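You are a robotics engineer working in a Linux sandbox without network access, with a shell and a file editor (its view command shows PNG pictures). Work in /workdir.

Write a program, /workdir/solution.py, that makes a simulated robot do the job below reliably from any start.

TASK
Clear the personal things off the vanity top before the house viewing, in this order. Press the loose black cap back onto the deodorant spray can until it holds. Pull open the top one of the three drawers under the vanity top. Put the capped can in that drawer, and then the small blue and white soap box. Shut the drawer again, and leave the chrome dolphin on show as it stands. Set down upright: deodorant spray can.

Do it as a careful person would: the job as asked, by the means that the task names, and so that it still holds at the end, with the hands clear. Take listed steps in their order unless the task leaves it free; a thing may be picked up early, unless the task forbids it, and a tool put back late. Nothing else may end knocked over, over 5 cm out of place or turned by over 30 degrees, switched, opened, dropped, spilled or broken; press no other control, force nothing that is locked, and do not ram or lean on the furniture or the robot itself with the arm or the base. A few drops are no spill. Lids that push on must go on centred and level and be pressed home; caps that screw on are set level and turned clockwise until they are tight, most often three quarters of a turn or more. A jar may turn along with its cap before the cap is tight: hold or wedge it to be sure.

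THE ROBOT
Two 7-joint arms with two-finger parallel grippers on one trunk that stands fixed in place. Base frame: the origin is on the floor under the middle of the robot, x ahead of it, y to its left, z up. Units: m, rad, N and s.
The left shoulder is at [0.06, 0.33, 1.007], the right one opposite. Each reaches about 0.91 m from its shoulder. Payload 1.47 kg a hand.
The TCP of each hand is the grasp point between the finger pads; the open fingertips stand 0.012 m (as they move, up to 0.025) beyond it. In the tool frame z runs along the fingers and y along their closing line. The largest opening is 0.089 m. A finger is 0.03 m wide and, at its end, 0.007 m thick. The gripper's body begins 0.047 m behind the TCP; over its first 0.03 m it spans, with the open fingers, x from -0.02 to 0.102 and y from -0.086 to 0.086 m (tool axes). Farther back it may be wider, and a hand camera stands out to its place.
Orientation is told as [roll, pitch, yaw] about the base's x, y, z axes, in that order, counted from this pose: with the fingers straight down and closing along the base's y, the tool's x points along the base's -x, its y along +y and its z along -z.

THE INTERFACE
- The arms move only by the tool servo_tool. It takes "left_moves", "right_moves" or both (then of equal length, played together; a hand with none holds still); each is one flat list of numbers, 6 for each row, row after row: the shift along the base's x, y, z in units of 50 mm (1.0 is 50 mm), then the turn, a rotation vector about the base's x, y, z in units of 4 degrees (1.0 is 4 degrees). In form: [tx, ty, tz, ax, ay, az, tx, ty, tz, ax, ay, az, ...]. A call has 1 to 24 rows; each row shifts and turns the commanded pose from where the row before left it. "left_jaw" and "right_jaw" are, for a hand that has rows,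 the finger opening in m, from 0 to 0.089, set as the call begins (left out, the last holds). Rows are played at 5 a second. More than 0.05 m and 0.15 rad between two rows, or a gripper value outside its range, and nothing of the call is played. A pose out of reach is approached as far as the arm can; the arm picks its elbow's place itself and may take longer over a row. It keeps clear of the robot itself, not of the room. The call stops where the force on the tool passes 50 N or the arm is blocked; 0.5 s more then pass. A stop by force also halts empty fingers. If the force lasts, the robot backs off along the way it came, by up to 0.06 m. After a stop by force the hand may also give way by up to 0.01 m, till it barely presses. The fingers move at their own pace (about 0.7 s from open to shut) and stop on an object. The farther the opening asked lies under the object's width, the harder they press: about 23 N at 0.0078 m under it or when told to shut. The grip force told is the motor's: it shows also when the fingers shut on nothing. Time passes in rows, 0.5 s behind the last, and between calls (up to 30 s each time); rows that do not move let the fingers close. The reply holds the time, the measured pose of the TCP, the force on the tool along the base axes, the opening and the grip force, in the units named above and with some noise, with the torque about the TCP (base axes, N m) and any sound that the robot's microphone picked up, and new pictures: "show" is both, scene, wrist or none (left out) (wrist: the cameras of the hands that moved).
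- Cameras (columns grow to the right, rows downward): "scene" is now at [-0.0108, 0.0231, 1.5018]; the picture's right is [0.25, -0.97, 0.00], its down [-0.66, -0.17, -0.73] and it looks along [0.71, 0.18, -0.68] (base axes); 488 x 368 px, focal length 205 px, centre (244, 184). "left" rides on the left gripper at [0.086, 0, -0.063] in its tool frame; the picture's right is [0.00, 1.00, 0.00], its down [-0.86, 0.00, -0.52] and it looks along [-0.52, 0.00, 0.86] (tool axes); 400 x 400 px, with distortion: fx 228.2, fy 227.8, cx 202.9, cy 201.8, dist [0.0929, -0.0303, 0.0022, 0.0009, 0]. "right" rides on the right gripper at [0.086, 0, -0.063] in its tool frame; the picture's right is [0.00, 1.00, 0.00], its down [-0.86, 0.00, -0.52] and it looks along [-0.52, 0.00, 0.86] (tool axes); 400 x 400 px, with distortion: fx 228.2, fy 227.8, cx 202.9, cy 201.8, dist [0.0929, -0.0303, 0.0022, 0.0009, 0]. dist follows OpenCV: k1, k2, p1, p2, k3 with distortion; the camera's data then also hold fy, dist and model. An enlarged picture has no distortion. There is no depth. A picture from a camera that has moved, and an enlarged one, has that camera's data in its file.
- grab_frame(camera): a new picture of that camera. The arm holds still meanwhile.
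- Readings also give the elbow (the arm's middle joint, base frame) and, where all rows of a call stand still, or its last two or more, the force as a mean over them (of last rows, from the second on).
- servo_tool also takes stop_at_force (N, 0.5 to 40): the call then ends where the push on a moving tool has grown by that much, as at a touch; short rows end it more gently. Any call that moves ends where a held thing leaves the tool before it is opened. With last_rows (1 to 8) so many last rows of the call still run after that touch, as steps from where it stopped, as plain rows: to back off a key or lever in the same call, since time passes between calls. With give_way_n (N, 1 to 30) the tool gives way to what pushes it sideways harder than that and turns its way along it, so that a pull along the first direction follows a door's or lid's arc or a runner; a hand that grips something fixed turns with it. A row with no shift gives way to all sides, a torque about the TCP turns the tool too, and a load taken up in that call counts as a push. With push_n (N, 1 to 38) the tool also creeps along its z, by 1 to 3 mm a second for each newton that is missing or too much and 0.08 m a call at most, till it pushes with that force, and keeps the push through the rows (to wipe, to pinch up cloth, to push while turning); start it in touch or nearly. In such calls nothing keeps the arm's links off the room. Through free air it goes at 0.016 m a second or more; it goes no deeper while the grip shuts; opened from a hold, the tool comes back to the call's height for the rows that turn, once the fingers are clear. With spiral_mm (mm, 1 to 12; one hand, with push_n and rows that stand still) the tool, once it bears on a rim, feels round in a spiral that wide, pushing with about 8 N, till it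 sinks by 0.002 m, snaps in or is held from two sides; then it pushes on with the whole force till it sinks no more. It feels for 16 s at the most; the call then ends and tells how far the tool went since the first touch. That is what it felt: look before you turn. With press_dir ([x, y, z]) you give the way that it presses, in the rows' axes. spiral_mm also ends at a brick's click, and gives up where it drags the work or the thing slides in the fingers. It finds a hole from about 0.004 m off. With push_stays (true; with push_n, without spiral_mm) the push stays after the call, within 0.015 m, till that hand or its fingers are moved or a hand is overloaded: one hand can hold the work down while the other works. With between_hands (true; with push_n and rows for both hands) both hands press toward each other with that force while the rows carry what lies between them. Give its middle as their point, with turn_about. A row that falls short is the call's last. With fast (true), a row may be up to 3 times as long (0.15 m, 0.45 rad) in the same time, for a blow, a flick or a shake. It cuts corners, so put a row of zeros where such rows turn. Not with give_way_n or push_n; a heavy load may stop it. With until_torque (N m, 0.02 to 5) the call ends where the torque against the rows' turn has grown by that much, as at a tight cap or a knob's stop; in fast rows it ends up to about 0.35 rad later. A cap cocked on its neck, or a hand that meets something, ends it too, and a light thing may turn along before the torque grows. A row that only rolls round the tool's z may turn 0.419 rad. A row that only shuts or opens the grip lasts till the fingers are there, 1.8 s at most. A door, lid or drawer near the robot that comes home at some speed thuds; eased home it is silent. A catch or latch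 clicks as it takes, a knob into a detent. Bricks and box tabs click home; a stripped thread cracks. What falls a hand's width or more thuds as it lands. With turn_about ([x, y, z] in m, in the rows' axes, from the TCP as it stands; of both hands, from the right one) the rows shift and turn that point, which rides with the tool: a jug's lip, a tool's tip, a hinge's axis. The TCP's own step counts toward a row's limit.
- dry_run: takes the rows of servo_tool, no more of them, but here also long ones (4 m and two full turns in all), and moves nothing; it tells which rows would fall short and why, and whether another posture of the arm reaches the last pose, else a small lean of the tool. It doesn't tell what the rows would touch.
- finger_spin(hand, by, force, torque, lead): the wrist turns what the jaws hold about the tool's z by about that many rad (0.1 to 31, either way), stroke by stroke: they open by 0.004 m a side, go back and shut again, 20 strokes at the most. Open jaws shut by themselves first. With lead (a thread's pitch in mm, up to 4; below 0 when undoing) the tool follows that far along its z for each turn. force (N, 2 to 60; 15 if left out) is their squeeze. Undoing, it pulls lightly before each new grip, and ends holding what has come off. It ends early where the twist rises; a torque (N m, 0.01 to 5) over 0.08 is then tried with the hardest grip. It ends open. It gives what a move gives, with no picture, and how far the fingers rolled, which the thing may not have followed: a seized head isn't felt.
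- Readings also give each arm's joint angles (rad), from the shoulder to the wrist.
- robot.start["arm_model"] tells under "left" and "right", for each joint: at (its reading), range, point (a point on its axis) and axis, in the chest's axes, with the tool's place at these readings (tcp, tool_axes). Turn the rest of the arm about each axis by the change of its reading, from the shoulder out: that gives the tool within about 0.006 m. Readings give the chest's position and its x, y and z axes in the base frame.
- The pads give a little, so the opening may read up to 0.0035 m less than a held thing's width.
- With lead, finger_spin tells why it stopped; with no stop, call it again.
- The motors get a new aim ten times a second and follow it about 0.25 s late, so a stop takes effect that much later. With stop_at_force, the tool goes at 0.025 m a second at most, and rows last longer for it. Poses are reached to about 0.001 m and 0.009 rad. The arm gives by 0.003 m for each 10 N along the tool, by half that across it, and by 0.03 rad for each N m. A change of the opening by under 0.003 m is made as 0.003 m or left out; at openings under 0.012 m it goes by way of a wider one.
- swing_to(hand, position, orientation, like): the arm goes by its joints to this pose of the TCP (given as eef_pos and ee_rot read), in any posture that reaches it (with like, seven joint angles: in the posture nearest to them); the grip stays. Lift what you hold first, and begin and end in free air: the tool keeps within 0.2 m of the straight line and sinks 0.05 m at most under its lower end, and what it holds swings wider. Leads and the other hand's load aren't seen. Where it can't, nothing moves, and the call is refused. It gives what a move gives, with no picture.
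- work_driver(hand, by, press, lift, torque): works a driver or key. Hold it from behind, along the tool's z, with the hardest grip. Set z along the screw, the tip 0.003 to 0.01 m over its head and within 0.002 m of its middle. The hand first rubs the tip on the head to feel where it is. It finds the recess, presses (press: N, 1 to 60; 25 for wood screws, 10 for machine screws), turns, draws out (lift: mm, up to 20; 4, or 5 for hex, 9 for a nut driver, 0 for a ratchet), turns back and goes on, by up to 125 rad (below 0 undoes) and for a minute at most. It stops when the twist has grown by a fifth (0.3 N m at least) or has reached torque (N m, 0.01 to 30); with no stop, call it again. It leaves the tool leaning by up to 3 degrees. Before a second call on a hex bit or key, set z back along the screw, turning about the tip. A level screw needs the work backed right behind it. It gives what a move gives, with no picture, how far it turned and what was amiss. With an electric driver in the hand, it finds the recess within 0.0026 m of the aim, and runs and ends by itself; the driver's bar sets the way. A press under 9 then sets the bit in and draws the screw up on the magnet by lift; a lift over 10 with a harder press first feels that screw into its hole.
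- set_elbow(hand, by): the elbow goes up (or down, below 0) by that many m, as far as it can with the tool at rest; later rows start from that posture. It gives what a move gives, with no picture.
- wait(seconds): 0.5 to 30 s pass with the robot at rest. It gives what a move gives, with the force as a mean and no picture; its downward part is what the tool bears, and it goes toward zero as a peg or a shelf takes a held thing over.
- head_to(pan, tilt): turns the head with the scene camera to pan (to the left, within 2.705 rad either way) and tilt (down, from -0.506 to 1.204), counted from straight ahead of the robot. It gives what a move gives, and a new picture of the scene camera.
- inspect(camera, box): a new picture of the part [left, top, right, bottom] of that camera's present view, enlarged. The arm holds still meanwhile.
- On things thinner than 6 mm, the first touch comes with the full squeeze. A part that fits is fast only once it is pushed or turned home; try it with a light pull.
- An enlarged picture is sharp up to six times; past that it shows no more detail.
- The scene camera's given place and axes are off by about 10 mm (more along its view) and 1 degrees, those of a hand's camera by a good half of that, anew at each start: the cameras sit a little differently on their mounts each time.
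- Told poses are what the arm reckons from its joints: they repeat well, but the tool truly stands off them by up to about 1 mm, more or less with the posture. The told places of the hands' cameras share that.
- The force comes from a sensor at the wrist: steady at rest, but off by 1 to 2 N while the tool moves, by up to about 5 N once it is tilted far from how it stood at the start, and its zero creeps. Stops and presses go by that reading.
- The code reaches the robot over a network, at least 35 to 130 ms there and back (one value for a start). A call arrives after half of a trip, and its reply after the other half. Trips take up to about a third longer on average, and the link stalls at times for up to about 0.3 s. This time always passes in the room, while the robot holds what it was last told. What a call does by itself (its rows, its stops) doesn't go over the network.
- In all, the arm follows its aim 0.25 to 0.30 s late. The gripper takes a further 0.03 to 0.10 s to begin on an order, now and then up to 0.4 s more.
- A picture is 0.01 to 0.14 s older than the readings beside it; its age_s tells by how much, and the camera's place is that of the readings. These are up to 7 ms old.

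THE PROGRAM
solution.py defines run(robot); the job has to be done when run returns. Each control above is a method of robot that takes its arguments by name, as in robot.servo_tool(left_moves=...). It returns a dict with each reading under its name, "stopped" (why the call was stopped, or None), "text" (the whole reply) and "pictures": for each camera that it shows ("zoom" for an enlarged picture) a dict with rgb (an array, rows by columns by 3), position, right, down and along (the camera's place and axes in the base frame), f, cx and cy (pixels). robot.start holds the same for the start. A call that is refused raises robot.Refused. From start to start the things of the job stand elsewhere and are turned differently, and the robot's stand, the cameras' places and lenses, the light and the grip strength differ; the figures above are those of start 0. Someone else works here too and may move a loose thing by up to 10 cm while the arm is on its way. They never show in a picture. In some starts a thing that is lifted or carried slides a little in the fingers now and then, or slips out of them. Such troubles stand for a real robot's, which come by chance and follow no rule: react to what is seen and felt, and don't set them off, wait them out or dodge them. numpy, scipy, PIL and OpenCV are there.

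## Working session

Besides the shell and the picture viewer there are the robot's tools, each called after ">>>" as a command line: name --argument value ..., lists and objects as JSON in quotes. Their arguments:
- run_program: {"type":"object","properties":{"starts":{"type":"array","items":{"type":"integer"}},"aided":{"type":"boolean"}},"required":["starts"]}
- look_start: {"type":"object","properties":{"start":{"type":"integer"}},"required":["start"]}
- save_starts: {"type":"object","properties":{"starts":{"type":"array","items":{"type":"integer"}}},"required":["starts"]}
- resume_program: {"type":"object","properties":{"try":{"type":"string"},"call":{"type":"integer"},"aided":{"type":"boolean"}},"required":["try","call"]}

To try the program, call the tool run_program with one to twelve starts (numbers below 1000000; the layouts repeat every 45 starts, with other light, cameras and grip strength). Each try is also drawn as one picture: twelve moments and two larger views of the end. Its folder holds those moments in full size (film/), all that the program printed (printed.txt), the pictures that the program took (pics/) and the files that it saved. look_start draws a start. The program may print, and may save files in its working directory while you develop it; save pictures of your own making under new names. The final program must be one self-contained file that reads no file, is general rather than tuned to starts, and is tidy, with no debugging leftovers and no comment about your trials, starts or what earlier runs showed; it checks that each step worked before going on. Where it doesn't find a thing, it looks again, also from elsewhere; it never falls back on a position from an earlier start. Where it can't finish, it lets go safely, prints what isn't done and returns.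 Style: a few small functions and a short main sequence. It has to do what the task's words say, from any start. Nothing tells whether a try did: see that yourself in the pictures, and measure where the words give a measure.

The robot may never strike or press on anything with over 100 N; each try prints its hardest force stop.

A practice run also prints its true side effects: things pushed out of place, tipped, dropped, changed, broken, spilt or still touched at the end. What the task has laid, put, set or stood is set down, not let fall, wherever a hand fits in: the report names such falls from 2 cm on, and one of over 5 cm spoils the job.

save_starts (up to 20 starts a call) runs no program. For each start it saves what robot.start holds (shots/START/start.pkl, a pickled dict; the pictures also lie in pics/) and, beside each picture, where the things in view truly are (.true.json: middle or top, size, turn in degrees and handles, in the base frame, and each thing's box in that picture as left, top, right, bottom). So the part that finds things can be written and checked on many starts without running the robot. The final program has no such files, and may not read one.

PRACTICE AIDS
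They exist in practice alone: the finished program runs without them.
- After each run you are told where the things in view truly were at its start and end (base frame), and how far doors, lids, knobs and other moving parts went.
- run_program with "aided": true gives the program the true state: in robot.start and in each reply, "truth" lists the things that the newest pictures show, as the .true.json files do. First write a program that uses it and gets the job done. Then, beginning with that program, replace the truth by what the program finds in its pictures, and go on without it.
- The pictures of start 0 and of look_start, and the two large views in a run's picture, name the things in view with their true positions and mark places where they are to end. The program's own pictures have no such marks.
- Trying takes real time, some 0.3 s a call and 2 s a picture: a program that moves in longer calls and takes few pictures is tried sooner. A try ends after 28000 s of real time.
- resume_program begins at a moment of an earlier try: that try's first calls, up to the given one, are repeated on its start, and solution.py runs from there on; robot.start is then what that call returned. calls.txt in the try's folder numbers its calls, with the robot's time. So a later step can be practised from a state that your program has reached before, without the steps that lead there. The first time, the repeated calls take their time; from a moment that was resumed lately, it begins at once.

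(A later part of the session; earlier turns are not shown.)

```bash
cd /workdir && cat src/g_job.py
```

```text
# ---------------------------------------------------------------- handling

Load = namedtuple("Load", "name hold")  # a held thing, and the tool's pose relative to it


class Hands:
    """Moves one hand at a time and remembers the way that it came, to back out along it."""

    def __init__(self, robot):
        self.body, self.room = Body(robot), Room()
        self.plan, self.eyes = Planner(self.body.arms, self.room), Eyes(self.body, self.room)
        self.hand, self.load, self.way_in, self.way_carried = "right", None, [], []

    def pose(self):
        return self.body.pose(self.hand)

    def move(self, goal, step=0.03, **options):
        """A straight move; returns why it was stopped, if it was."""
        stopped = self.body.move(self.hand, goal, step, **options)
        if self.load and (self.body.width(self.hand) < 0.02 or "left the tool" in (stopped or "")):
            name, self.load, self.way_in, self.way_carried = self.load.name, None, [], []
            raise Slipped(f"the {name} slipped out of the fingers")
        return stopped

    def go(self, goal, step=0.03, slack=0.0, **options):
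        """A straight move that must arrive; it may end at a touch only within the slack of the goal."""
        (self.way_carried if self.load else self.way_in).append(self.pose())
        stopped = self.move(goal, step, **options)
        if not stopped and 0.0015 < gap(self.pose(), goal) < 0.02:
            stopped = self.move(goal, step, **options)
        if gap(self.pose(), goal) > (slack if stopped else 0.006):
            self.plan.snags[self.hand].append(self.body.joints(self.hand))
            raise Failed(stopped or "a move fell short")
        if stopped:
            self.move(self.pose() @ shift(z=-0.003))

    def lower(self, pose, above):
        """Sink from above the pose to the first touch; returns how far over the pose that came."""
        self.go(shift(z=above) @ pose, 0.01, stop_at_force=6)
        touched = self.move(shift(z=-0.01) @ pose, 0.003, stop_at_force=2.5)
        if touched and self.pose()[2, 3] > pose[2, 3] + 0.006:
            touched = self.move(shift(z=-0.01) @ pose, 0.003, stop_at_force=4)
        return self.pose()[2, 3] - pose[2, 3] if touched else np.inf

    def rise(self):
        self.way_in = []
        if self.pose()[2, 3] < FREE_Z - 0.01:
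            self.move(at_height(self.pose(), FREE_Z))

    def swing(self, hand, q):
        for posture in self.plan.route(hand, self.body.joints(hand), q) if self.room.vanity is not None else [q]:
            self.body.swing(hand, posture)

    def park(self, hand):
        if self.body.joints(hand)[0] > -1.6:
            self.swing(hand, np.r_[-1.9, FOLDED, self.body.joints(hand)[6]])

    def arrive(self, plan, jaw=OPEN):
        """Bring the plan's hand to its first pose, with the other arm out of the way."""
        if plan is None:
            raise Failed("no way to reach it was found")
        self.rise()
        self.hand = plan.hand
        self.park(HANDS[plan.hand == "left"])
        self.swing(plan.hand, plan.posture)
        self.body.grip(plan.hand, jaw)
        self.go(plan.poses["back"])

    def release(self, jaw):
        self.load, self.way_in, self.way_carried = None, [], []
        self.body.grip(self.hand, jaw)

    def back_out(self):
        """Put what is held back where it came from, and raise the hand the way that it went in."""
        way_in, load = self.way_in, self.load
        if load:
            pick, *way = self.way_carried
            for pose in way[::-1] + [shift(z=0.03) @ pick]:
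                self.move(pose, 0.02, stop_at_force=10)
            self.move(shift(z=-0.01) @ pick, 0.003, stop_at_force=4)
            self.room.note(load.name, pick @ np.linalg.inv(load.hold))
            self.release(JAW[load.name])
        for pose in way_in[::-1]:
            self.move(pose, 0.02)
        self.rise()

    def take(self, name, plan):
        """Close in on a thing, looking at it on the way, grip it and lift it."""
        hold = plan and np.linalg.inv(self.room.things[name]) @ plan.poses["pick"]
        self.arrive(plan)
        pick = self.eyes.track(self.hand, name) @ hold
        self.body.grip(self.hand, JAW[name])
        self.go(pick @ shift(z=-0.06), 0.02)
        self.go(self.eyes.track(self.hand, name) @ hold, 0.01, slack=0.005, stop_at_force=4)
        if gap(self.eyes.track(self.hand, name) @ hold, self.pose()) > 0.01:
            raise Failed(f"the {name} is not between the fingers")
        across = 2 * RADIUS if name in ROUND else np.abs(hold[:3, 1]) @ SIZES[name]
        if abs(self.body.grip(self.hand, 0.0) + 0.002 - across) > 0.007:
            self.body.grip(self.hand, JAW[name])
            raise Failed(f"the fingers did not close on the {name}")
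        self.load = Load(name, hold)
        del self.room.things[name]
        for pose in (shift(z=0.035) @ self.pose(), *plan.poses["way"][:-1]):
            if gap(pose, self.pose()) > 0.01:
                self.go(pose, 0.02)

    def set_on(self, plan, find_foot, above, slacks):
        """Carry the load over the point that find_foot gives and lower it until it stands there.

        A load that has slid down in the fingers touches early: each try allows one of the slacks for that.
        """
        name, hold = self.load
        for slack in slacks:
            self.go(plan.poses["way"][-1], 0.025)
            place = shift(*find_foot() - foot(name, plan.poses["place"] @ np.linalg.inv(hold))) @ plan.poses["place"]
            over = at_height(place, max(plan.poses["over"][2, 3], place[2, 3] + above))
            self.go(over, 0.02)
            if self.lower(place, above) < slack:
                return
            self.go(over, 0.02)
        raise Failed(f"the {name} did not come down where it should")

    def bring(self, name, plan):
        """Take a thing to the plan's goal and leave it there."""
        self.take(name, plan)
        goal = plan.poses["goal"]
        self.set_on(plan, lambda: (*foot(name, goal)[:2], FLOOR_Z if in_drawer(goal) else TOP_Z), 0.052, [0.048])
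        leave = self.pose() @ np.linalg.inv(plan.poses["place"]) @ plan.poses["leave"]
        self.release(JAW[name])
        self.room.note(name, goal)
        self.move(leave, 0.02)
        self.move(shift(z=0.1) @ leave, 0.015)
        self.rise()

    def press(self, force, by=(0, 0, 0)):
        """Bear down with this force, draw the hand along if asked to, and take the weight off again."""
        count = int(1 + np.linalg.norm(by) / 0.005)
        rows = [np.zeros(6)] * 9 + [np.r_[by, 0, 0, 0] / count] * count
        self.body.play(self.hand, rows, push_n=force, press_dir=[0, 0, -1])
        self.body.play(self.hand, [(0, 0, force * 0.00025, 0, 0, 0)])

    def bear_on(self, name, plan, force):
        """Lay the shut fingertips on top of a thing, press on it and draw it along as planned."""
        hold = plan and np.linalg.inv(self.room.things[name]) @ plan.poses["touch"]
        self.arrive(plan)
        touch = self.eyes.track(self.hand, name) @ hold
        self.body.grip(self.hand, 0.0)
        if self.lower(touch, 0.025) > 0.008 + 0.015 * rolling(name, self.room.things[name]):
            raise Failed(f"the fingers did not meet the {name}")
        stroke = difference(plan.poses["touch"], plan.poses["end"])[0]
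        self.plan.drags.append((middle(name, self.room.things[name]), unit(stroke)))
        self.press(force, stroke)
        self.move(shift(z=0.02) @ self.pose(), 0.02)
        self.move(plan.poses["leave"], 0.02)
        self.rise()

    def slide_drawer(self, target):
        """One stroke of the drawer toward the target; its last bit home goes by touch."""
        room, plan = self.room, self.plan.slide(target)
        self.arrive(plan, 0.06)
        self.go(plan.poses["grip"], 0.01, slack=0.012, stop_at_force=5)
        if not 0.012 < self.body.grip(self.hand, 0.0) < 0.036:
            self.body.grip(self.hand, 0.06)
            raise Failed("the fingers did not close on the drawer")
        first, stroke = self.pose(), room.pulled(plan.poses["grip"], plan.poses["end"])
        stroke = max(stroke, 0.012 - room.out)
        self.move(shift(*-stroke * room.vanity[:3, 0]) @ first, 0.01, give_way_n=5)
        if target == 0 and room.out + room.pulled(first, self.pose()) < 0.02:
            self.move(shift(*0.03 * room.vanity[:3, 0]) @ self.pose(), 0.0006, stop_at_force=5)
        room.slide_to(room.out + room.pulled(first, self.pose()))
        leave = self.pose() @ np.linalg.inv(plan.poses["end"]) @ plan.poses["leave"]
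        self.release(0.06)
        self.move(leave, 0.02)
        self.rise()


# ---------------------------------------------------------------- the job

class Job(Hands):
    """Each step looks first. It returns True once it sees its part done; else it does the next thing needed."""

    pressed_home = False

    def survey(self, *enough):
        """Look over the top, from other sides too, until the dolphin and one set of things have been found."""
        room = self.room
        for k, (y, swerve) in enumerate(((-0.13, 0.0), (0.0, -0.6), (-0.25, 0.6))):
            self.arrive(self.plan.view(apply(room.vanity, (0.25, y, 0.92)), 0.5, room.ahead() + swerve, 0.85))
            if k == 0:
                room.things = {name: pose for name, pose in room.things.items() if in_drawer(pose) or name == "dolphin"}
            self.eyes.survey_top(self.hand)
            missing = min((set(names) - set(room.things) for names in enough), key=len)
            if not missing and "dolphin" in room.things:
                break
        if missing:
            raise Failed("not found: " + ", ".join(missing))

    def look_closer(self, name, headings, tilt):
        """Examine a thing from close by, looking along whichever of the headings is handiest."""
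        pose = self.room.things[name]
        self.arrive(cheapest(self.plan.view(middle(name, pose), 0.3, way, tilt) for way in headings))
        self.eyes.examine(self.hand, name, pose, [name])

    def look_in_drawer(self, names):
        """Look into the drawer for those of the things that aren't on the top; at a fallen can also from the side."""
        room, left_at = self.room, self.room.things.get("capped can", np.eye(4))
        names = [name for name in names if name not in room.things or in_drawer(room.things[name])]
        point = apply(room.drawer(), (0.03 + room.out / 2, 0, FLOOR_Z))
        for tilt in (0.35, 0.65):
            self.arrive(self.plan.view(point, 0.55, room.ahead(), tilt))
            for name in names:
                room.things.pop(name, None)
            self.eyes.survey_drawer(self.hand, names)
            names = [name for name in names if name not in room.things]
            if not names:
                break
        can = room.things.get("capped can", left_at)
        if gap(can, left_at) > 0.01:
            side = np.sign((middle("capped can", can) - point) @ room.vanity[:3, 1])
            self.look_closer("capped can", [room.ahead() + side * np.pi / 2], 0.8)

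    def look_at_drawers(self):
        self.arrive(self.plan.view(self.room.knob()[:3, 3], 0.4, self.room.ahead(), 0.75))

    def bring_near(self, name, direct=None):
        """Set a thing down at a handier place on the top, unless the direct plan is as good; or draw it along."""
        pose = self.room.things[name]
        if name == "cap" and lying(pose):
            self.look_closer(name, [heading(way * pose[:3, 2]) for way in (1, -1)], 0.95)
        for stance in next_stances(name, self.room.things[name]):
            plan = self.plan.set_aside(name, stance)
            if direct and not (plan and plan.cost < direct.cost and gap(plan.poses["goal"], pose) > 0.03):
                return self.bring(name, direct)
            if plan and (name != "soap box" or plan.cost < 4):
                return self.bring(name, plan)
        if rolling(name, pose):
            return self.bear_on(name, self.plan.drag(name, *self.plan.rolling_strokes(name)), 5)
        if height(name, pose) > 0.1:
            raise Failed(f"the {name} is out of reach")
        self.bear_on(name, self.plan.drag(name, *self.plan.strokes(name)), 7)

    def find_drawers(self):
        for hand in HANDS:
            self.eyes.look(hand)
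            self.park(hand)
        self.eyes.spot_vanity()
        self.look_at_drawers()
        self.eyes.measure_vanity(self.hand)
        return True

    def cap_can(self):
        self.survey(("can", "cap"), ("capped can",))
        things = self.room.things
        if "capped can" in things and self.pressed_home:
            return True
        self.pressed_home = False
        if "capped can" in things:
            self.bear_on("capped can", self.plan.drag("capped can", np.zeros((1, 3)), np.zeros(1)), 30)
            self.pressed_home = True
            return False
        for name in ("can", "cap"):
            if not upright(things[name]):
                return self.bring_near(name)
        plan = self.plan.carry("cap", things["can"] @ shift(z=CAP_SEAT) @ TURNS, np.zeros(len(TURNS)), "can")
        if plan is None:
            return self.bring_near("can")
        self.take("cap", plan)
        self.body.heard = ""
        self.set_on(plan, lambda: apply(self.eyes.track(self.hand, "can", self.load), (0, 0, CAP_SEAT)), 0.05,
                    [0.006, 0.022])
        self.press(17)
        self.pressed_home = "snap" in self.body.heard
        self.release(JAW["cap"])
        self.room.note("capped can", things["can"])
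        self.move(self.pose() @ shift(z=-0.07), 0.02)

    def open_drawer(self):
        if self.room.out > self.room.travel() - 0.012:
            return True
        self.slide_drawer(self.room.travel())

    def stow(self, *names):
        self.look_in_drawer(names)
        for name in names:
            pose = self.room.things.get(name)
            if pose is None or not in_drawer(pose):
                self.survey((name,))
            elif name == "soap box" or upright(pose):
                continue
            plan = self.plan.carry(name, *drawer_spots(self.room, name))
            if plan and (plan.cost < 5 or name in ROUND and upright(self.room.things[name])):
                return self.bring(name, plan)
            return self.bring_near(name, plan)
        return True

    def shut_drawer(self):
        if self.room.out < 0.01:
            self.look_at_drawers()
            self.eyes.measure_drawer(self.hand)
            if self.room.out < 0.01:
                return True
        self.slide_drawer(0.0)

    def attempt(self, step, *arguments):
        """Repeat a step until it is done; after any trouble the hand first backs out."""
        patience = 8
        for _ in range(40):
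            try:
                if step(*arguments):
                    return
            except (Failed, self.body.robot.Refused) as trouble:
                with suppress(Failed):
                    self.back_out()
                self.rise()
                patience -= not isinstance(trouble, Slipped)
                if not patience:
                    raise Failed(trouble) from None
        raise Failed("no headway was made")


def run(robot):
    job = Job(robot)
    steps = [("find the drawers", job.find_drawers),
             ("cap the can", job.cap_can),
             ("open the drawer", job.open_drawer),
             ("put the can in", job.stow, "capped can"),
             ("put the soap box in", job.stow, "capped can", "soap box"),
             ("shut the drawer", job.shut_drawer)]
    for done, (_, *step) in enumerate(steps):
        try:
            job.attempt(*step)
        except Failed as trouble:
            print(f"Not done ({trouble}):", ", ".join(what for what, *_ in steps[done:]))
            break
    job.rise()
```

```bash
cd /workdir && cat src/f_see.py src/f_eyes.py
```

```text
# ---------------------------------------------------------------- pictures

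TCP_IN_CAMERA = shift(0, 0.041, 0.099)
Edges = namedtuple("Edges", "points along faces")  # samples, the stretch each stands for, the normals beside it


def blur(image, sigma):
    return cv2.GaussianBlur(image, (0, 0), sigma)


def sample(image, pixels):
    return map_coordinates(image, [pixels[..., 1] - 0.5, pixels[..., 0] - 0.5], order=1, mode="nearest")


def moved(step):
    """A hand camera's step from its told place: a shift, and a turn about the point between the fingers."""
    return shift(*step[:3]) @ TCP_IN_CAMERA @ turn(*step[3:]) @ np.linalg.inv(TCP_IN_CAMERA)


class View:
    """An undistorted picture with its camera's pose (x right, y down, z ahead)."""

    def __init__(self, picture, mount=np.eye(4)):
        self.pose = shift(*picture["position"])
        self.pose[:3, :3] = np.transpose([picture["right"], picture["down"], picture["along"]])
        self.pose = self.pose @ mount
        self.f, self.centre = picture["f"], np.array([picture["cx"], picture["cy"]])
        self.rgb = blur(picture["rgb"].astype(np.float32), 0.8)
        self.gray, self.size = self.rgb.mean(2), np.array(self.rgb.shape[1::-1])
        self.clear = np.ones_like(self.gray)

    def shrunk(self, point, scale):
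        """A copy with at most this many pixels per metre at the point."""
        small, factor = copy(self), min(scale / self.scale(point), 1.0)
        small.rgb, small.gray, small.clear = (
            cv2.resize(image, None, fx=factor, fy=factor, interpolation=cv2.INTER_AREA)
            for image in (self.rgb, self.gray, self.clear))
        small.f, small.centre, small.size = self.f * factor, self.centre * factor, self.size * factor
        return small

    def seen_after(self, step, pose):
        """Where a pose would seem to be if the camera were moved by this step."""
        return self.pose @ np.linalg.inv(self.pose @ moved(step)) @ pose

    def project(self, points):
        local = (points - self.pose[:3, 3]) @ self.pose[:3, :3]
        return local[..., :2] / np.maximum(local[..., 2:], 1e-3) * self.f + self.centre

    def scale(self, point):
        """Pixels per metre at a point."""
        return self.f / max((point - self.pose[:3, 3]) @ self.pose[:3, 2], 1e-3)

    def frames(self, pixels):
        return ((pixels > 2) & (pixels < self.size - 2)).all(-1)

    def shows(self, pixels):
        return self.frames(pixels) & (sample(self.clear, pixels) > 0.9)

    def hide(self, centres, radii):
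        """Leave out of account what these spheres cover."""
        for centre, radius in zip(centres, radii):
            if self.scale(centre) * radius < 0.5 * self.f:
                cv2.circle(self.clear, self.project(centre).astype(int).tolist(),
                           int(self.scale(centre) * radius * 1.1) + 2, 0, -1)

    def hide_thing(self, name, pose):
        x, y, z = SIZES[name]
        rim = TURNS[:, :3, 0] * RADIUS if name in ROUND else grid((-x / 2, x / 2), (-y / 2, y / 2), [0])
        pixels = self.project(apply(pose, np.vstack([rim - (0, 0, 0.002), rim + (0, 0, z)]) * (1.12, 1.12, 1)))
        cv2.fillConvexPoly(self.clear, cv2.convexHull(pixels.clip(-9999, 9999).astype(np.int32)), 0)

    def outline(self, edges, poses):
        """Pixels and normals of the edges at the pose(s), and their lengths where they face the camera."""
        turned = np.swapaxes(poses[..., :3, :3], -1, -2)
        points = edges.points @ turned + poses[..., None, :3, 3]
        pixels = self.project(points)
        along = self.project(points + edges.along @ turned) - pixels
        sight = (self.pose[:3, 3] - points) @ poses[..., :3, :3]
        facing = ((sight[..., None, :] * edges.faces).sum(-1) >= 0).any(-1)
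        return pixels, unit(along[..., ::-1] * (1, -1)), np.linalg.norm(along, axis=-1) * facing

    def step(self, pixels, normals):
        """How much the colour changes across the pixels."""
        change = [sample(plane, pixels + normals) - sample(plane, pixels - normals) for plane in self.rgb.T.swapaxes(1, 2)]
        return np.sqrt(np.mean(np.square(change), 0))

    def rise(self, pixels, normals):
        return sample(self.gray, pixels + 0.7 * normals) - sample(self.gray, pixels - 0.7 * normals)

    def groove(self, pixels, normals):
        sides = sample(self.gray, pixels + 2.5 * normals), sample(self.gray, pixels - 2.5 * normals)
        return np.minimum(*sides) - sample(self.gray, pixels)


def segment(first, last, count, faces=((0, 0, 0), (0, 0, 0))):
    first, last = np.array(first, float), np.array(last, float)
    return Edges(first + (last - first) * (np.arange(count)[:, None] + 0.5) / count,
                 np.tile((last - first) / count, (count, 1)), np.tile(np.array(faces, float), (count, 1, 1)))


def joined(parts):
    return Edges(*map(np.concatenate, zip(*parts)))


def finger_edges():
    """The outline of the fully open fingers in the tool frame."""
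    lines = [((0.01479, 0.0497, 0.01099), (0.01479, 0.047, 0.01099), 4),
             ((0.01, 0.0444, 0.01232), (-0.01, 0.0444, 0.01232), 10),
             ((-0.01585, 0.0444, 0.007), (-0.01585, 0.0444, -0.02), 10),
             ((0.01479, 0.05116, -0.005), (0.01479, 0.05116, 0.009), 10)]
    return joined([segment(b, a, count) for a, b, count in lines] +
                  [segment(np.multiply(a, (1, -1, 1)), np.multiply(b, (1, -1, 1)), count) for a, b, count in lines])


def fit(view, edges, pose_of, spread, reaches, response, least=3.0):
    """Small steps, expected within `spread`, that lay the edges at pose_of(steps) on those in the picture.

    Also returns each sample's miss in pixels (infinite without an edge) and its length in view.
    """
    steps = np.zeros(len(spread))
    for reach in reaches:
        pixels, normals, lengths = view.outline(edges, pose_of(steps))
        lengths = lengths * view.shows(pixels)
        offsets = np.linspace(-reach, reach, 41)
        strength = response(pixels[:, None] + offsets[:, None] * normals[:, None], normals[:, None])
        best = (strength * (1 - 0.5 * (offsets / reach) ** 2)).argmax(1)[:, None]
        peak = np.take_along_axis(strength, best, 1)
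        crest = np.maximum(strength - 0.6 * peak, 1e-9) * (np.abs(offsets - offsets[best]) < 2)
        targets = pixels + normals * (crest @ offsets / crest.sum(1))[:, None]
        weights = np.sqrt(lengths / (lengths.mean() + 1e-9)) * np.clip(peak[:, 0] / least - 1, 0, 1)

        def misses(trial):
            return ((view.project(apply(pose_of(trial), edges.points)) - targets) * normals).sum(1)

        def costs(trial):
            scaled = misses(trial) * weights * 6 / reach
            return np.r_[np.sign(scaled) * np.sqrt(np.log1p(scaled ** 2)), trial / spread]

        steps = least_squares(costs, steps, x_scale=spread, max_nfev=20).x
    return steps, np.where(peak[:, 0] > least, np.abs(misses(steps)), np.inf), lengths


def measure_mount(view, tool):
    """How the hand's camera truly sits on its mount, from the open fingers in its picture; and a weight."""
    edges, smooth = finger_edges(), blur(np.log(view.gray + 15), 1.5)
    slips = grid(*[np.arange(-34, 35, 2)] * 2)[:, None]
    guesses = []
    for depth in np.arange(-0.018, 0.0181, 0.003):
        pixels, normals, _ = view.outline(edges, view.seen_after([0, 0, depth, 0, 0, 0], tool))
        outside, inside = (sample(smooth, pixels + slips + side * normals) for side in (3, -3))
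        contrast = (outside - inside).mean(1)
        slip = slips[contrast.argmax(), 0] * (TCP_IN_CAMERA[2, 3] - depth) / view.f
        guesses.append((contrast.max(), *-slip, depth, 0, 0, 0))
    guess = np.array(max(guesses)[1:])
    step, misses, _ = fit(view, edges, lambda step: view.seen_after(guess + step, tool),
                          np.repeat([0.008, 0.007], 3), (6, 3, 2), view.rise)
    return guess + step, np.full(6, max(np.minimum(misses, 2).mean(), 0.08) ** -4)




# ---------------------------------------------------------------- looking

SURE = {"cap": 0.55, "can": 0.56, "capped can": 0.56, "soap box": 0.38, "dolphin": 0.2}  # least score of a match


def best_match(maps, names, places, strictness, walls=()):
    """The name and pose of whichever thing shows best at one of the places; the pose is None if none does."""
    found = [(*clues.best(name, places, stance), name)
             for clues in maps for name in names for stance in stances(name)]
    score, pose, name = max(found, key=lambda match: match[0])
    if walls and score < 0.75:
        leaning = maps[0].best_of(name, leaning_poses(name, places, walls), True)
        score, pose = leaning if leaning[0] > score + 0.05 else (score, pose)
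    return name, pose if score > strictness * SURE[name] else None


class Eyes:
    """Takes pictures and enters what they show into the room."""

    def __init__(self, body, room):
        self.body, self.room = body, room
        self.lenses = {hand: View(body.state["pictures"][hand]) for hand in HANDS}
        self.tools = {hand: body.pose(hand) for hand in HANDS}
        self.mounts = {hand: [] for hand in HANDS}
        self.marked = np.zeros(FLOOR_CELLS.shape[:2], bool)

    def mount(self, hand):
        steps, weights = zip(*self.mounts[hand])
        return np.average(steps, 0, weights)

    def look(self, hand, points=None):
        """A hand camera's whole view, or the part of it that holds the points, enlarged."""
        lens, tool = self.lenses[hand], self.body.pose(hand)
        box = np.r_[0, 0, lens.size]
        if points is not None:
            pixels = lens.project(apply(self.tools[hand] @ np.linalg.inv(tool), points))
            half = np.clip(np.ptp(pixels, axis=0).max() / 2, 34, lens.size.min() / 2)
            centre = np.clip((pixels.min(0) + pixels.max(0)) / 2, half, lens.size - half)
            box = np.r_[centre - half, centre + half]
        picture = self.body.call("inspect", camera=hand, box=box.round().astype(int).tolist())["pictures"]["zoom"]
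        if points is None and (self.body.width(hand) > OPEN - 0.001 or not self.mounts[hand]):
            self.mounts[hand].append(measure_mount(View(picture), tool))
        view, spheres = View(picture, moved(self.mount(hand))), hand_spheres(self.body.width(hand))
        view.hide(apply(tool, spheres[:, :3]), spheres[:, 3])
        return view

    def spot_vanity(self):
        """Find the vanity roughly with the head's camera."""
        places = grid(np.arange(0.2, 1.0, 0.005), np.arange(-0.8, 0.8, 0.005), [0])
        for pan, tilt in ((-0.22, 0.8), (0.3, 0.85), (-0.7, 0.85), (0.0, 1.0)):
            view = View(self.body.call("head_to", pan=pan, tilt=tilt)["pictures"]["scene"])
            self.room.vanity = find_vanity(view, places, np.arange(-1.3, 1.3, 0.03))
            if self.room.vanity is not None:
                return
        raise Failed("the drawers were not found")

    def measure_vanity(self, hand):
        room, view = self.room, self.look(hand)
        pose = find_vanity(view, around(room.vanity[:3, 3], 0.08, 0.003), room.ahead() + np.arange(-0.15, 0.15, 0.015))
        if pose is None:
            raise Failed("the drawers were not made out from close by")
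        room.vanity, trim = square_up(view, pose)
        self.mounts[hand].append((self.mount(hand) + trim, np.array([0, 0, 0, 1e5, 1e5, 0])))

    def measure_drawer(self, hand):
        """Read off its knob how far out the nearly shut drawer is."""
        view, knob, outs = self.look(hand), self.room.vanity @ shift(z=KNOB_Z[0]), np.arange(-0.02, 0.1, 0.001)
        gold = golden(view, 0.03 * view.scale(knob[:3, 3]))
        self.room.slide_to(outs[sample(gold, view.project(apply(knob, np.outer(outs, (-1, 0, 0))))).argmax()])

    def examine(self, hand, name, pose, names):
        """Look closely where a thing seems to be; note which of the names it is and how it rests."""
        view = self.look(hand, middle(name, pose) + grid(*[(-1, 1)] * 3) * (max(SIZES[name]) / 2 + 0.015))
        for other in set(self.room.things) - set(names) - {"dolphin"} if name == "dolphin" else ():
            view.hide_thing(other, self.room.things[other])
        walls = self.room.walls() * (name == "capped can" and in_drawer(pose))
        places = around(foot(name, pose), *(0.048, 0.004) if walls else (0.018, 0.003))
        name, pose = best_match([Clues(view, pose[:3, 3])], names, places, 1, walls)
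        if pose is not None:
            pose = refine(view, name, pose)
            self.room.note(name, which_way_up(view, pose) if name == "cap" else pose)

    def search(self, hand, maps, places, kinds):
        """Pick out one kind of thing after another, leaving aside what the earlier ones cover."""
        for names in kinds:
            name, pose = best_match(maps, names, places, 0.75)
            if pose is not None:
                self.examine(hand, name, pose, names)
            for name in set(names) & set(self.room.things):
                for clues in maps:
                    clues.view.hide_thing(name, self.room.things[name])

    def survey_top(self, hand):
        vanity, things = self.room.vanity, self.room.things
        halves = [apply(vanity, grid((0, 0.42), ys, (TOP_Z, TOP_Z + 0.04))) for ys in ((-0.58, -0.08), (-0.18, 0.29))]
        maps = [Clues(self.look(hand, corners), corners.mean(0)) for corners in halves]
        places = apply(vanity, grid(np.arange(0.012, 0.425, 0.004), np.arange(-0.58, 0.28, 0.004), [TOP_Z]))
        stowed = {name for name, pose in things.items() if in_drawer(pose)}
        self.search(hand, maps, places, [names for names in (("can", "capped can"), ("soap box",)) if not stowed & set(names)])
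        self.search(hand, maps, places, [("dolphin",)] if "capped can" in things else [("cap",), ("dolphin",)])

    def survey_drawer(self, hand, names):
        """Find the named things in the drawer, and whatever else lies on its floor."""
        room, drawer = self.room, self.room.drawer()
        view = self.look(hand, apply(drawer, grid((0.03, room.out + 0.03), (-0.21, 0.21), (FLOOR_Z, 0.78))))
        places = apply(drawer, grid(np.arange(0.07, 0.37, 0.004), np.arange(-0.16, 0.161, 0.004), [FLOOR_Z]))
        self.search(hand, [Clues(view, places.mean(0))], places, [(name,) for name in names])
        room.brushes = []
        seen, marked = find_clutter(view, drawer, room.solids())
        self.marked = np.where(seen, marked, self.marked)
        room.brushes = clutter_solids(self.marked)

    def track(self, hand, name, load=None):
        """The pose of a thing that the hand is close to; where it can be seen, it must be about where it was."""
        view, old = self.look(hand), self.room.things[name]
        if load:
            view.hide_thing(load.name, self.body.pose(hand) @ np.linalg.inv(load.hold))
        clues = Clues(view, middle(name, old))
        if clues.in_sight(name, old) < 0.6:
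            return old
        turns = spins([0] if name in ROUND and not lying(old) else np.arange(-0.45, 0.5, 0.09))
        score, pose = clues.best(name, around(foot(name, old), 0.045, 0.003), turns @ resting(name, old))
        if score > 0.75 * SURE[name] * clues.in_sight(name, old):
            pose = refine(view, name, pose)
            slip = np.linalg.norm(foot(name, pose) - foot(name, old))
            if slip < 0.02 and np.linalg.norm(difference(old, pose)[1]) < 0.2:
                self.room.note(name, pose)
                return pose
        raise Failed(f"the {name} is no longer where it was")
```

```bash
cd /workdir && cat src/f_find.py; cat devtail.py; cat build.sh
```

```text
# ---------------------------------------------------------------- finding the vanity

GAPS = joined([segment((0.021, y, 0.2), (0.021, y, 0.76), 28) for y in (0.215, -0.215)] +
              [segment((0.021, -0.2, z), (0.021, 0.2, z), 20) for z in (0.571, 0.375)])


def nudged(vanity, step):
    return vanity @ shift(*step[:2]) @ turn(z=step[2])


def golden(view, size):
    """How much yellower than their surroundings spots of this many pixels are."""
    red, green, blue = np.moveaxis(view.rgb + 10, 2, 0)
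    yellow = blur(np.log((red + green) / 2 / blue), size / 5)
    return cv2.morphologyEx(yellow, cv2.MORPH_TOPHAT, np.ones((int(2 * size) | 1,) * 2))


def find_vanity(view, places, headings):
    """The vanity's pose, from three brass knobs over one of the places and the gaps round the drawers."""
    size = 0.03 * view.scale(places.mean(0) + (0, 0, KNOB_Z[1]))
    gold = blur(cv2.dilate(golden(view, size), np.ones((int(size / 2) | 1,) * 2)), 1)
    pixels = view.project(places[:, None] + np.outer(KNOB_Z, (0, 0, 1)))
    knobs = np.cbrt((sample(gold, pixels) * view.shows(pixels)).prod(1))
    near = np.arange(-0.012, 0.013, 0.004)
    poses = spread_over(places[knobs.argmax()] + grid(near, near, [0]), spins(headings))
    pixels, normals, _ = view.outline(GAPS, poses)
    guess = poses[np.sqrt(np.clip(view.groove(pixels, normals), 0, 20) * view.shows(pixels)).sum(1).argmax()]
    step, misses, lengths = fit(view, GAPS, lambda step: nudged(guess, step), np.array([0.02, 0.02, 0.05]),
                                (4, 2), view.groove, 2.0)
    return nudged(guess, step) if knobs.max() > 0.12 and (misses < 1.5) @ lengths > 0.45 * lengths.sum() else None


def square_up(view, vanity):
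    """The vanity's pose and the turn of the hand's camera that together fit the gaps best."""
    def pose_of(step):
        return view.seen_after(np.r_[0, 0, 0, step[3:]], nudged(vanity, step))

    step, _, _ = fit(view, GAPS, pose_of, np.r_[0.02, 0.02, 0.05, [0.012] * 3], (3, 2, 1.5), view.groove, 2.0)
    return nudged(vanity, step), np.r_[0, 0, 0, step[3:]]


# ---------------------------------------------------------------- finding things

FLOOR_CELLS = grid(np.arange(0.072, 0.37, 0.004), np.linspace(-0.156, 0.156, 79), [FLOOR_Z + 0.007]).reshape(-1, 79, 3)
DOLPHIN_BODY = [(0.015, 0, 0.01), (-0.02, 0, 0.012), (-0.055, 0, 0.03), (-0.04, 0, 0.06),
                (0.0, 0, 0.115), (0.03, 0, 0.115), (0.055, 0, 0.117)]


def ring(radius, z, end):
    """A rim: it shows where its side faces the camera, or its end does (upper 1, lower -1, none 0)."""
    out, along = TURNS[:, :3, 0], TURNS[:, :3, 1]
    faces = np.stack([out, np.tile((0, 0, end), (len(out), 1)) if end else out], 1)
    return Edges(radius * out + (0, 0, z), radius * along * np.pi / 12, faces)


def box_edges(half):
    parts = []
    for a, b, along in (np.roll(np.eye(3), k, 0) for k in range(3)):
        for i, j in grid((-1, 1), (-1, 1)):
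            middle, run = (i * a + j * b) * half + (0, 0, SOAP[2] / 2), along * (half - 0.005)
            parts.append(segment(middle - run, middle + run, int(along @ half / 0.005), (i * a, j * b)))
    return parts


def shape(name, distance_from_axis):
    """A thing's edges in its own frame; a round one as they show from the side of its x axis."""
    if name == "soap box":
        stripe = segment((-0.04, -0.003, SOAP[2]), (0.04, -0.003, SOAP[2]), 10, [(0, 0, 1)] * 2)
        return joined(box_edges(SOAP / 2 - (0.0015, 0.001, 0.001)) + [stripe])
    if name == "dolphin":
        base = ring(1, 0.003, 1)
        return Edges(base.points * (0.048, 0.031, 1) - (0.006, 0, 0), base.along * (0.048, 0.031, 1), base.faces)
    top = 0.112 if name == "can" else SIZES[name][2] - 0.0025
    x, y = 0.023 * turn(z=np.arccos(RADIUS / max(distance_from_axis, RADIUS)))[:2, 0]
    parts = [segment((x, side, 0.002), (x, side, top), int(top / 0.007)) for side in (y, -y)]
    if name == "can":
        parts += [ring(0.0233, top, 0), ring(0.013, 0.142, 1), ring(0.0085, 0.148, 1)]
    else:
        parts += [ring(0.0217, top, 1)] * 2 + [ring(0.0233, z, 0) for z in (0.1225, 0.118, 0.005) if name != "cap"]
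    return joined(parts + [ring(0.0233, 0.001, -1)])


def face_camera(view, name, poses):
    """The poses, those of a round thing spun toward the camera, and the thing's edges."""
    eyes = np.einsum("ni,nij->nj", view.pose[:3, 3] - poses[:, :3, 3], poses[:, :3, :3])
    edges = shape(name, np.median(np.hypot(eyes[:, 0], eyes[:, 1])))
    return poses @ spins(heading(eyes.T)) if name in ROUND else poses, edges


def stances(name):
    """The ways in which a thing can rest on the level: upright first, then tipped."""
    turns = spins(np.arange(40) * np.pi / 20)
    if name == "dolphin":
        return [TURNS]
    if name in ROUND:
        return [np.eye(4)[None], turns @ resting(name, turn(y=np.pi / 2))]
    return [turns] + [turns[:20] @ resting(name, tip) for tip in (turn(x=np.pi), turn(x=np.pi / 2), turn(y=np.pi / 2))]


def leaning_poses(name, places, walls):
    """The poses over these places in which a round thing, either end up, leans on one of the walls."""
    tilts = np.radians(np.r_[20:75:6, 106:161:6])
    poses = spread_over(places, np.concatenate([FINE_TURNS @ resting(name, turn(y=tilt)) for tilt in tilts]))
    return poses[np.abs(clearance(name, poses, walls) - 0.002) < 0.008]


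class Clues:
    """Coarse maps of a picture: which way its edges run, and where it is dark or blue against the ground."""

    def __init__(self, view, point):
        self.view = view = view.shrunk(point, 600)
        colour = np.percentile(view.rgb[view.clear >= view.clear.max()], 60, 0)
        tone = np.log((view.rgb + 10) / (colour + 10))
        dy, dx = np.gradient(tone, axis=(0, 1))
        xx, yy, xy = (blur((a * b).mean(2), 0.8) for a, b in ((dx, dx), (dy, dy), (dx, dy)))
        self.cos, self.sin = (part / (xx + yy + 0.03 ** 2) for part in (xx - yy, 2 * xy))
        self.busy = blur((xx + yy) / (xx + yy + 0.04 ** 2), 4)
        self.shade = view.gray / colour.mean()
        self.dark = blur(np.clip((0.7 - self.shade) / 0.2, 0, 1), 2)
        self.blue = blur(np.clip((tone[..., 2] - tone[..., 0] - 0.2) / 0.4, 0, 1), 2)

    def at(self, image, poses, points):
        """The map's values at points of a thing at each pose; middling where they are out of sight."""
        pixels = self.view.project(apply(poses, points))
        return np.where(self.view.shows(pixels), sample(image, pixels), 0.3)

    def colours(self, name, poses):
        """How well the colours fit a thing at each pose, from 0 to 1."""
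        if name == "soap box" and upright(poses[0]):
            band, white = (self.at(self.blue, poses, grid((-0.03, -0.01, 0.032), [y], [SOAP[2]])).mean(1) for y in (-0.016, 0.023))
            return np.clip((band - white) / 0.6, 0, 1)
        if name == "soap box":
            blue = self.at(self.blue, poses, grid((-0.03, 0, 0.03), (-0.02, 0, 0.02), (0.005, 0.03)))
            return 0.7 * np.clip(blue.mean(1) / 0.08, 0, 1)
        if name == "dolphin":
            return np.clip(self.at(self.busy, poses, DOLPHIN_BODY).mean(1) / 0.6, 0, 1) ** 2
        top = SIZES[name][2]
        black = self.at(self.dark, poses, [(0, 0, top - 0.008)])[:, 0]
        if name == "cap":
            return black
        printed = np.clip(self.at(self.busy, poses, grid([0], [0], (0.03, 0.06, 0.09))).max(1) / 0.3, 0, 1)
        return black if name == "capped can" else printed * (1 - 0.3 * black)

    def outlines(self, name, poses):
        """How well the picture's edges follow the thing's at each pose, from 0 to 1."""
        poses, edges = face_camera(self.view, name, poses)
        pixels, normals, lengths = self.view.outline(edges, poses)
        x, y = np.moveaxis(normals, -1, 0)
        follow = sample(self.cos, pixels) * (x * x - y * y) + sample(self.sin, pixels) * 2 * x * y
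        shown = lengths * self.view.shows(pixels)
        return (follow * shown).sum(1) / np.maximum(shown.sum(1), 0.7 * lengths.sum(1))

    def in_sight(self, name, pose):
        """The best score that a thing could get at the pose, for all that the picture shows of it."""
        poses, edges = face_camera(self.view, name, pose[None])
        pixels, _, lengths = self.view.outline(edges, poses[0])
        marks = apply(pose, [(0, 0, SIZES[name][2] / 2), (0, 0, SIZES[name][2] - 0.008)])
        share = self.view.shows(pixels) @ lengths / lengths.sum()
        return min(share / 0.7, 1) * self.view.shows(self.view.project(marks)).all()

    def fittest(self, name, poses):
        colours = self.colours(name, poses)
        keep = np.argsort(-colours)[:40000]
        parts = np.array_split(poses[keep], len(keep) // 2000 + 1)
        scores = colours[keep] * np.concatenate([self.outlines(name, part) for part in parts])
        return scores.max(), poses[keep[scores.argmax()]]

    def best_of(self, name, poses, turnable):
        """The score and the pose of the best match for a thing at or right beside one of the poses."""
        if not len(poses):
            return 0.0, np.eye(4)
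        _, pose = self.fittest(name, poses)
        turns = spins(np.arange(-0.08, 0.09, 0.02) if turnable else [0]) @ resting(name, pose)
        return self.fittest(name, spread_over(around(foot(name, pose), 0.003, 0.001), turns))

    def best(self, name, places, stance):
        """The same for a thing in one stance at one of the places."""
        places = places[self.view.frames(self.view.project(places + middle(name, stance[0])))]
        if len(places):
            rough = self.colours(name, spread_over(places, stance[::3])).reshape(len(places), -1).max(1)
            places = places[(rough > 0.4 * rough.max()) & (rough > 0.1)]
        return self.best_of(name, spread_over(places, stance), len(stance) > 1)


def refine(view, name, pose):
    """The pose of a resting thing, fitted to the picture's edges. A fallen can may lean or lie on something."""
    spun, edges = face_camera(view, name, pose[None])
    view, across = view.shrunk(pose[:3, 3], 1500), unit(np.cross((0, 0, 1), pose[:3, 2]))
    reach, fallen = 0.005 * view.scale(pose[:3, 3]), rolling(name, pose) and name != "cap"
    spread = np.array([0.005, 0.005, 0.002 * fallen, 0.1 * (name not in ROUND or lying(pose)), 0.1 * fallen]) + 1e-5

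    def pose_of(step):
        return shift(*foot(name, pose) + step[:3]) @ resting(name, turn(z=step[3]) @ turn(*step[4] * across) @ spun[0])

    step, _, _ = fit(view, edges, pose_of, spread, reach / np.array([1, 2, 4]) + 1, view.step, 6.0)
    return pose_of(step) @ np.linalg.inv(spun[0]) @ pose


def which_way_up(view, pose):
    """The cap's pose, turned end for end if the end that shows says so: the hollow one is much darker."""
    closed = (view.pose[:3, 3] - middle("cap", pose)) @ pose[:3, 2] > 0
    end = ring(0.015, CAP_H * closed, 0).points
    hollow = np.median(sample(view.gray, view.project(apply(pose, end)))) < 0.17 * np.percentile(view.gray, 60)
    return pose @ shift(z=CAP_H) @ turn(y=np.pi) if hollow == closed else pose


def find_clutter(view, drawer, solids):
    """The cells of the drawer's floor that are in plain sight, and those of them that something lies on."""
    cells = apply(drawer, FLOOR_CELLS.reshape(-1, 3))
    pixels = view.project(cells)
    rays = cells + np.linspace(0.03, 0.5, 40)[:, None, None] * (view.pose[:3, 3] - cells)
    seen = view.shows(pixels) & np.all([distance(rays, body).min(0) > 0.006 for body in solids], 0)
    floor = sample(np.log(blur(view.gray, 1) + 10), pixels).reshape(FLOOR_CELLS.shape[:2])
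    marked = np.abs(floor - cv2.medianBlur(floor, 5)) + np.hypot(*np.gradient(floor)) > 0.08
    marked = cv2.erode(cv2.morphologyEx(marked.astype(np.uint8), cv2.MORPH_CLOSE, np.ones((3, 3))), np.ones((3, 3)))
    return seen.reshape(floor.shape), marked > 0


def clutter_solids(marked):
    """Low boxes, in the drawer's frame, that cover the marked cells of its floor; narrow ones are lower."""
    count, labels = cv2.connectedComponents(marked.astype(np.uint8))
    boxes = []
    for cells in (FLOOR_CELLS[labels == k] for k in range(1, count) if (labels == k).sum() > 25):
        frame = turn(z=heading(np.linalg.eigh(np.cov(cells.T))[1][:, -1]))
        cells = np.array(sorted((cells @ frame[:3, :3]).tolist()))
        for part in np.array_split(cells, int(1 + np.ptp(cells[:, 0]) / 0.045)):
            (x0, y0, _), (x1, y1, _) = part.min(0) - 0.003, part.max(0) + 0.003
            boxes.append(solid(frame, ((x0, x1), (y0, y1), (FLOOR_Z, FLOOR_Z + min(0.6 * (y1 - y0), 0.025)))))
    return boxes

# ======== development only ========
import pickle,sys,traceback,time
LOG=[];NOTE=[];JOB=[]
def note(*a): NOTE.append(f"{JOB[0].body.state['t']:.0f} "+' '.join(str(x) for x in a))
def wrap(cls,name,after):
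    f=getattr(cls,name) if cls else globals()[name]
    def g(*a,**k):
        r=f(*a,**k);after(r,*a,**k);return r
    setattr(cls,name,g) if cls else globals().__setitem__(name,g)
wrap(Hands,'__init__',lambda r,s,robot:JOB.append(s))
def _call(r,s,control,**a):
    if control in('inspect','head_to'):
        J=JOB[0];cam=a.get('camera','scene');fr=sys._getframe(2);st=[]
        while fr and len(st)<3:
            if fr.f_code.co_name not in('g','look','<listcomp>','<lambda>'): st.append(fr.f_code.co_name+(' '+str(fr.f_locals['name']) if 'name' in fr.f_locals and not st else ''))
            fr=fr.f_back
        M=J.eyes.mounts.get(cam)
        LOG.append(dict(name=st[0],cam=cam,pic=r['pictures'].get('zoom') or r['pictures'][cam],state={k:v for k,v in s.state.items() if k not in('pictures','text','truth','arm_model')},truth=r.get('truth'),
          vanity=J.room.vanity,out=J.room.out,things=dict(J.room.things),load=J.load and tuple(J.load),brushes=[tuple(b) for b in J.room.brushes],
          mount=moved(J.eyes.mount(cam)) if M else np.eye(4)))
    if r.get('stopped') and 'as much as was asked' not in r['stopped']: note('STOP',r['stopped'][:150]);print(' STOP',s.state['t'],r['stopped'][:120])
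    if r.get('heard'): note('heard',r['heard'])
    for k in r:
        if 'reach' in k or 'short' in k: note('REACH',k,r[k])
    if control=='servo_tool' and 'push_n' in a: note('push',a['push_n'],[np.round(r[h+'_force'],1) for h in HANDS if h+'_moves' in a])
wrap(Body,'call',_call)
def _best(r,s,name,poses,turnable): LOG[-1].setdefault('scores',[]).append((name,round(float(r[0]),2),r[1]))
wrap(Clues,'best_of',_best)
def _note(r,s,name,pose):
    V=np.linalg.inv(s.vanity)@pose;e=''
    for t in (LOG[-1]['truth'] or []):
        if t['name']=={'cap':'lid','can':'deodorant can','capped can':'deodorant can','dolphin':'chrome dolphin'}.get(name,name): e=f"err {((middle(name,pose)-t['centre'])[:2]*1e3).round()} tilt {t['tilt']}"
    note(f'#{len(LOG)-1}',LOG[-1]['name'],'->',name,foot(name,V).round(3),V[2,2].round(1),max([x[1] for x in LOG[-1].get('scores',[]) if x[0]==name] or [0]),e)
wrap(Room,'note',_note)
wrap(Room,'slide_to',lambda r,s,out: note('out',round(out,4)) if sys._getframe(2).f_code.co_name!='slide_with' else 0)
wrap(Hands,'lower',lambda r,s,pose,above:note('lower',round(r,4),((s.pose()-pose)[:3,3]*1e3).round(1)))
for n in('carry','drag','slide'):
    wrap(Planner,n,lambda r,s,*a,n=n:note(n,a[0],r and (r.hand,round(float(r.cost),1),[round(float(lean(r.poses[k])),2) for k in('pick','place','touch','hook','grip') if k in r.poses])))
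_init=Failed.__init__
def _failed(s,*a):
    _init(s,*a);note('FAILED',*a);print(' trouble',JOB[0].body.state['t'],f'#{len(LOG)-1}',str(a[0])[:100])
Failed.__init__=_failed
_run=run
def run(robot):
    t=time.time()
    try: _run(robot)
    except Exception: traceback.print_exc(file=sys.stdout)
    print(' t',JOB[0].body.state['t'],'pics',len(LOG),f'real {time.time()-t:.0f}')
    pickle.dump(LOG,open('log.pkl','wb'));open('notes.txt','w').write('\n'.join(NOTE)+'\n')
#!/bin/sh
# build.sh [dev]: concatenate the parts into solution.py
cd /workdir
python - "$1" <<'P'
import sys
parts='a_base b_arm c_room d_plan e_body f_see f_find f_eyes g_job'.split()
s='\n\n\n'.join(open(f'src/{p}.py').read().strip('\n') for p in parts)+'\n'
open('final.py','w').write(s)
open('solution.py','w').write(s+(open('devtail.py').read() if sys.argv[1] else ''))
P
```

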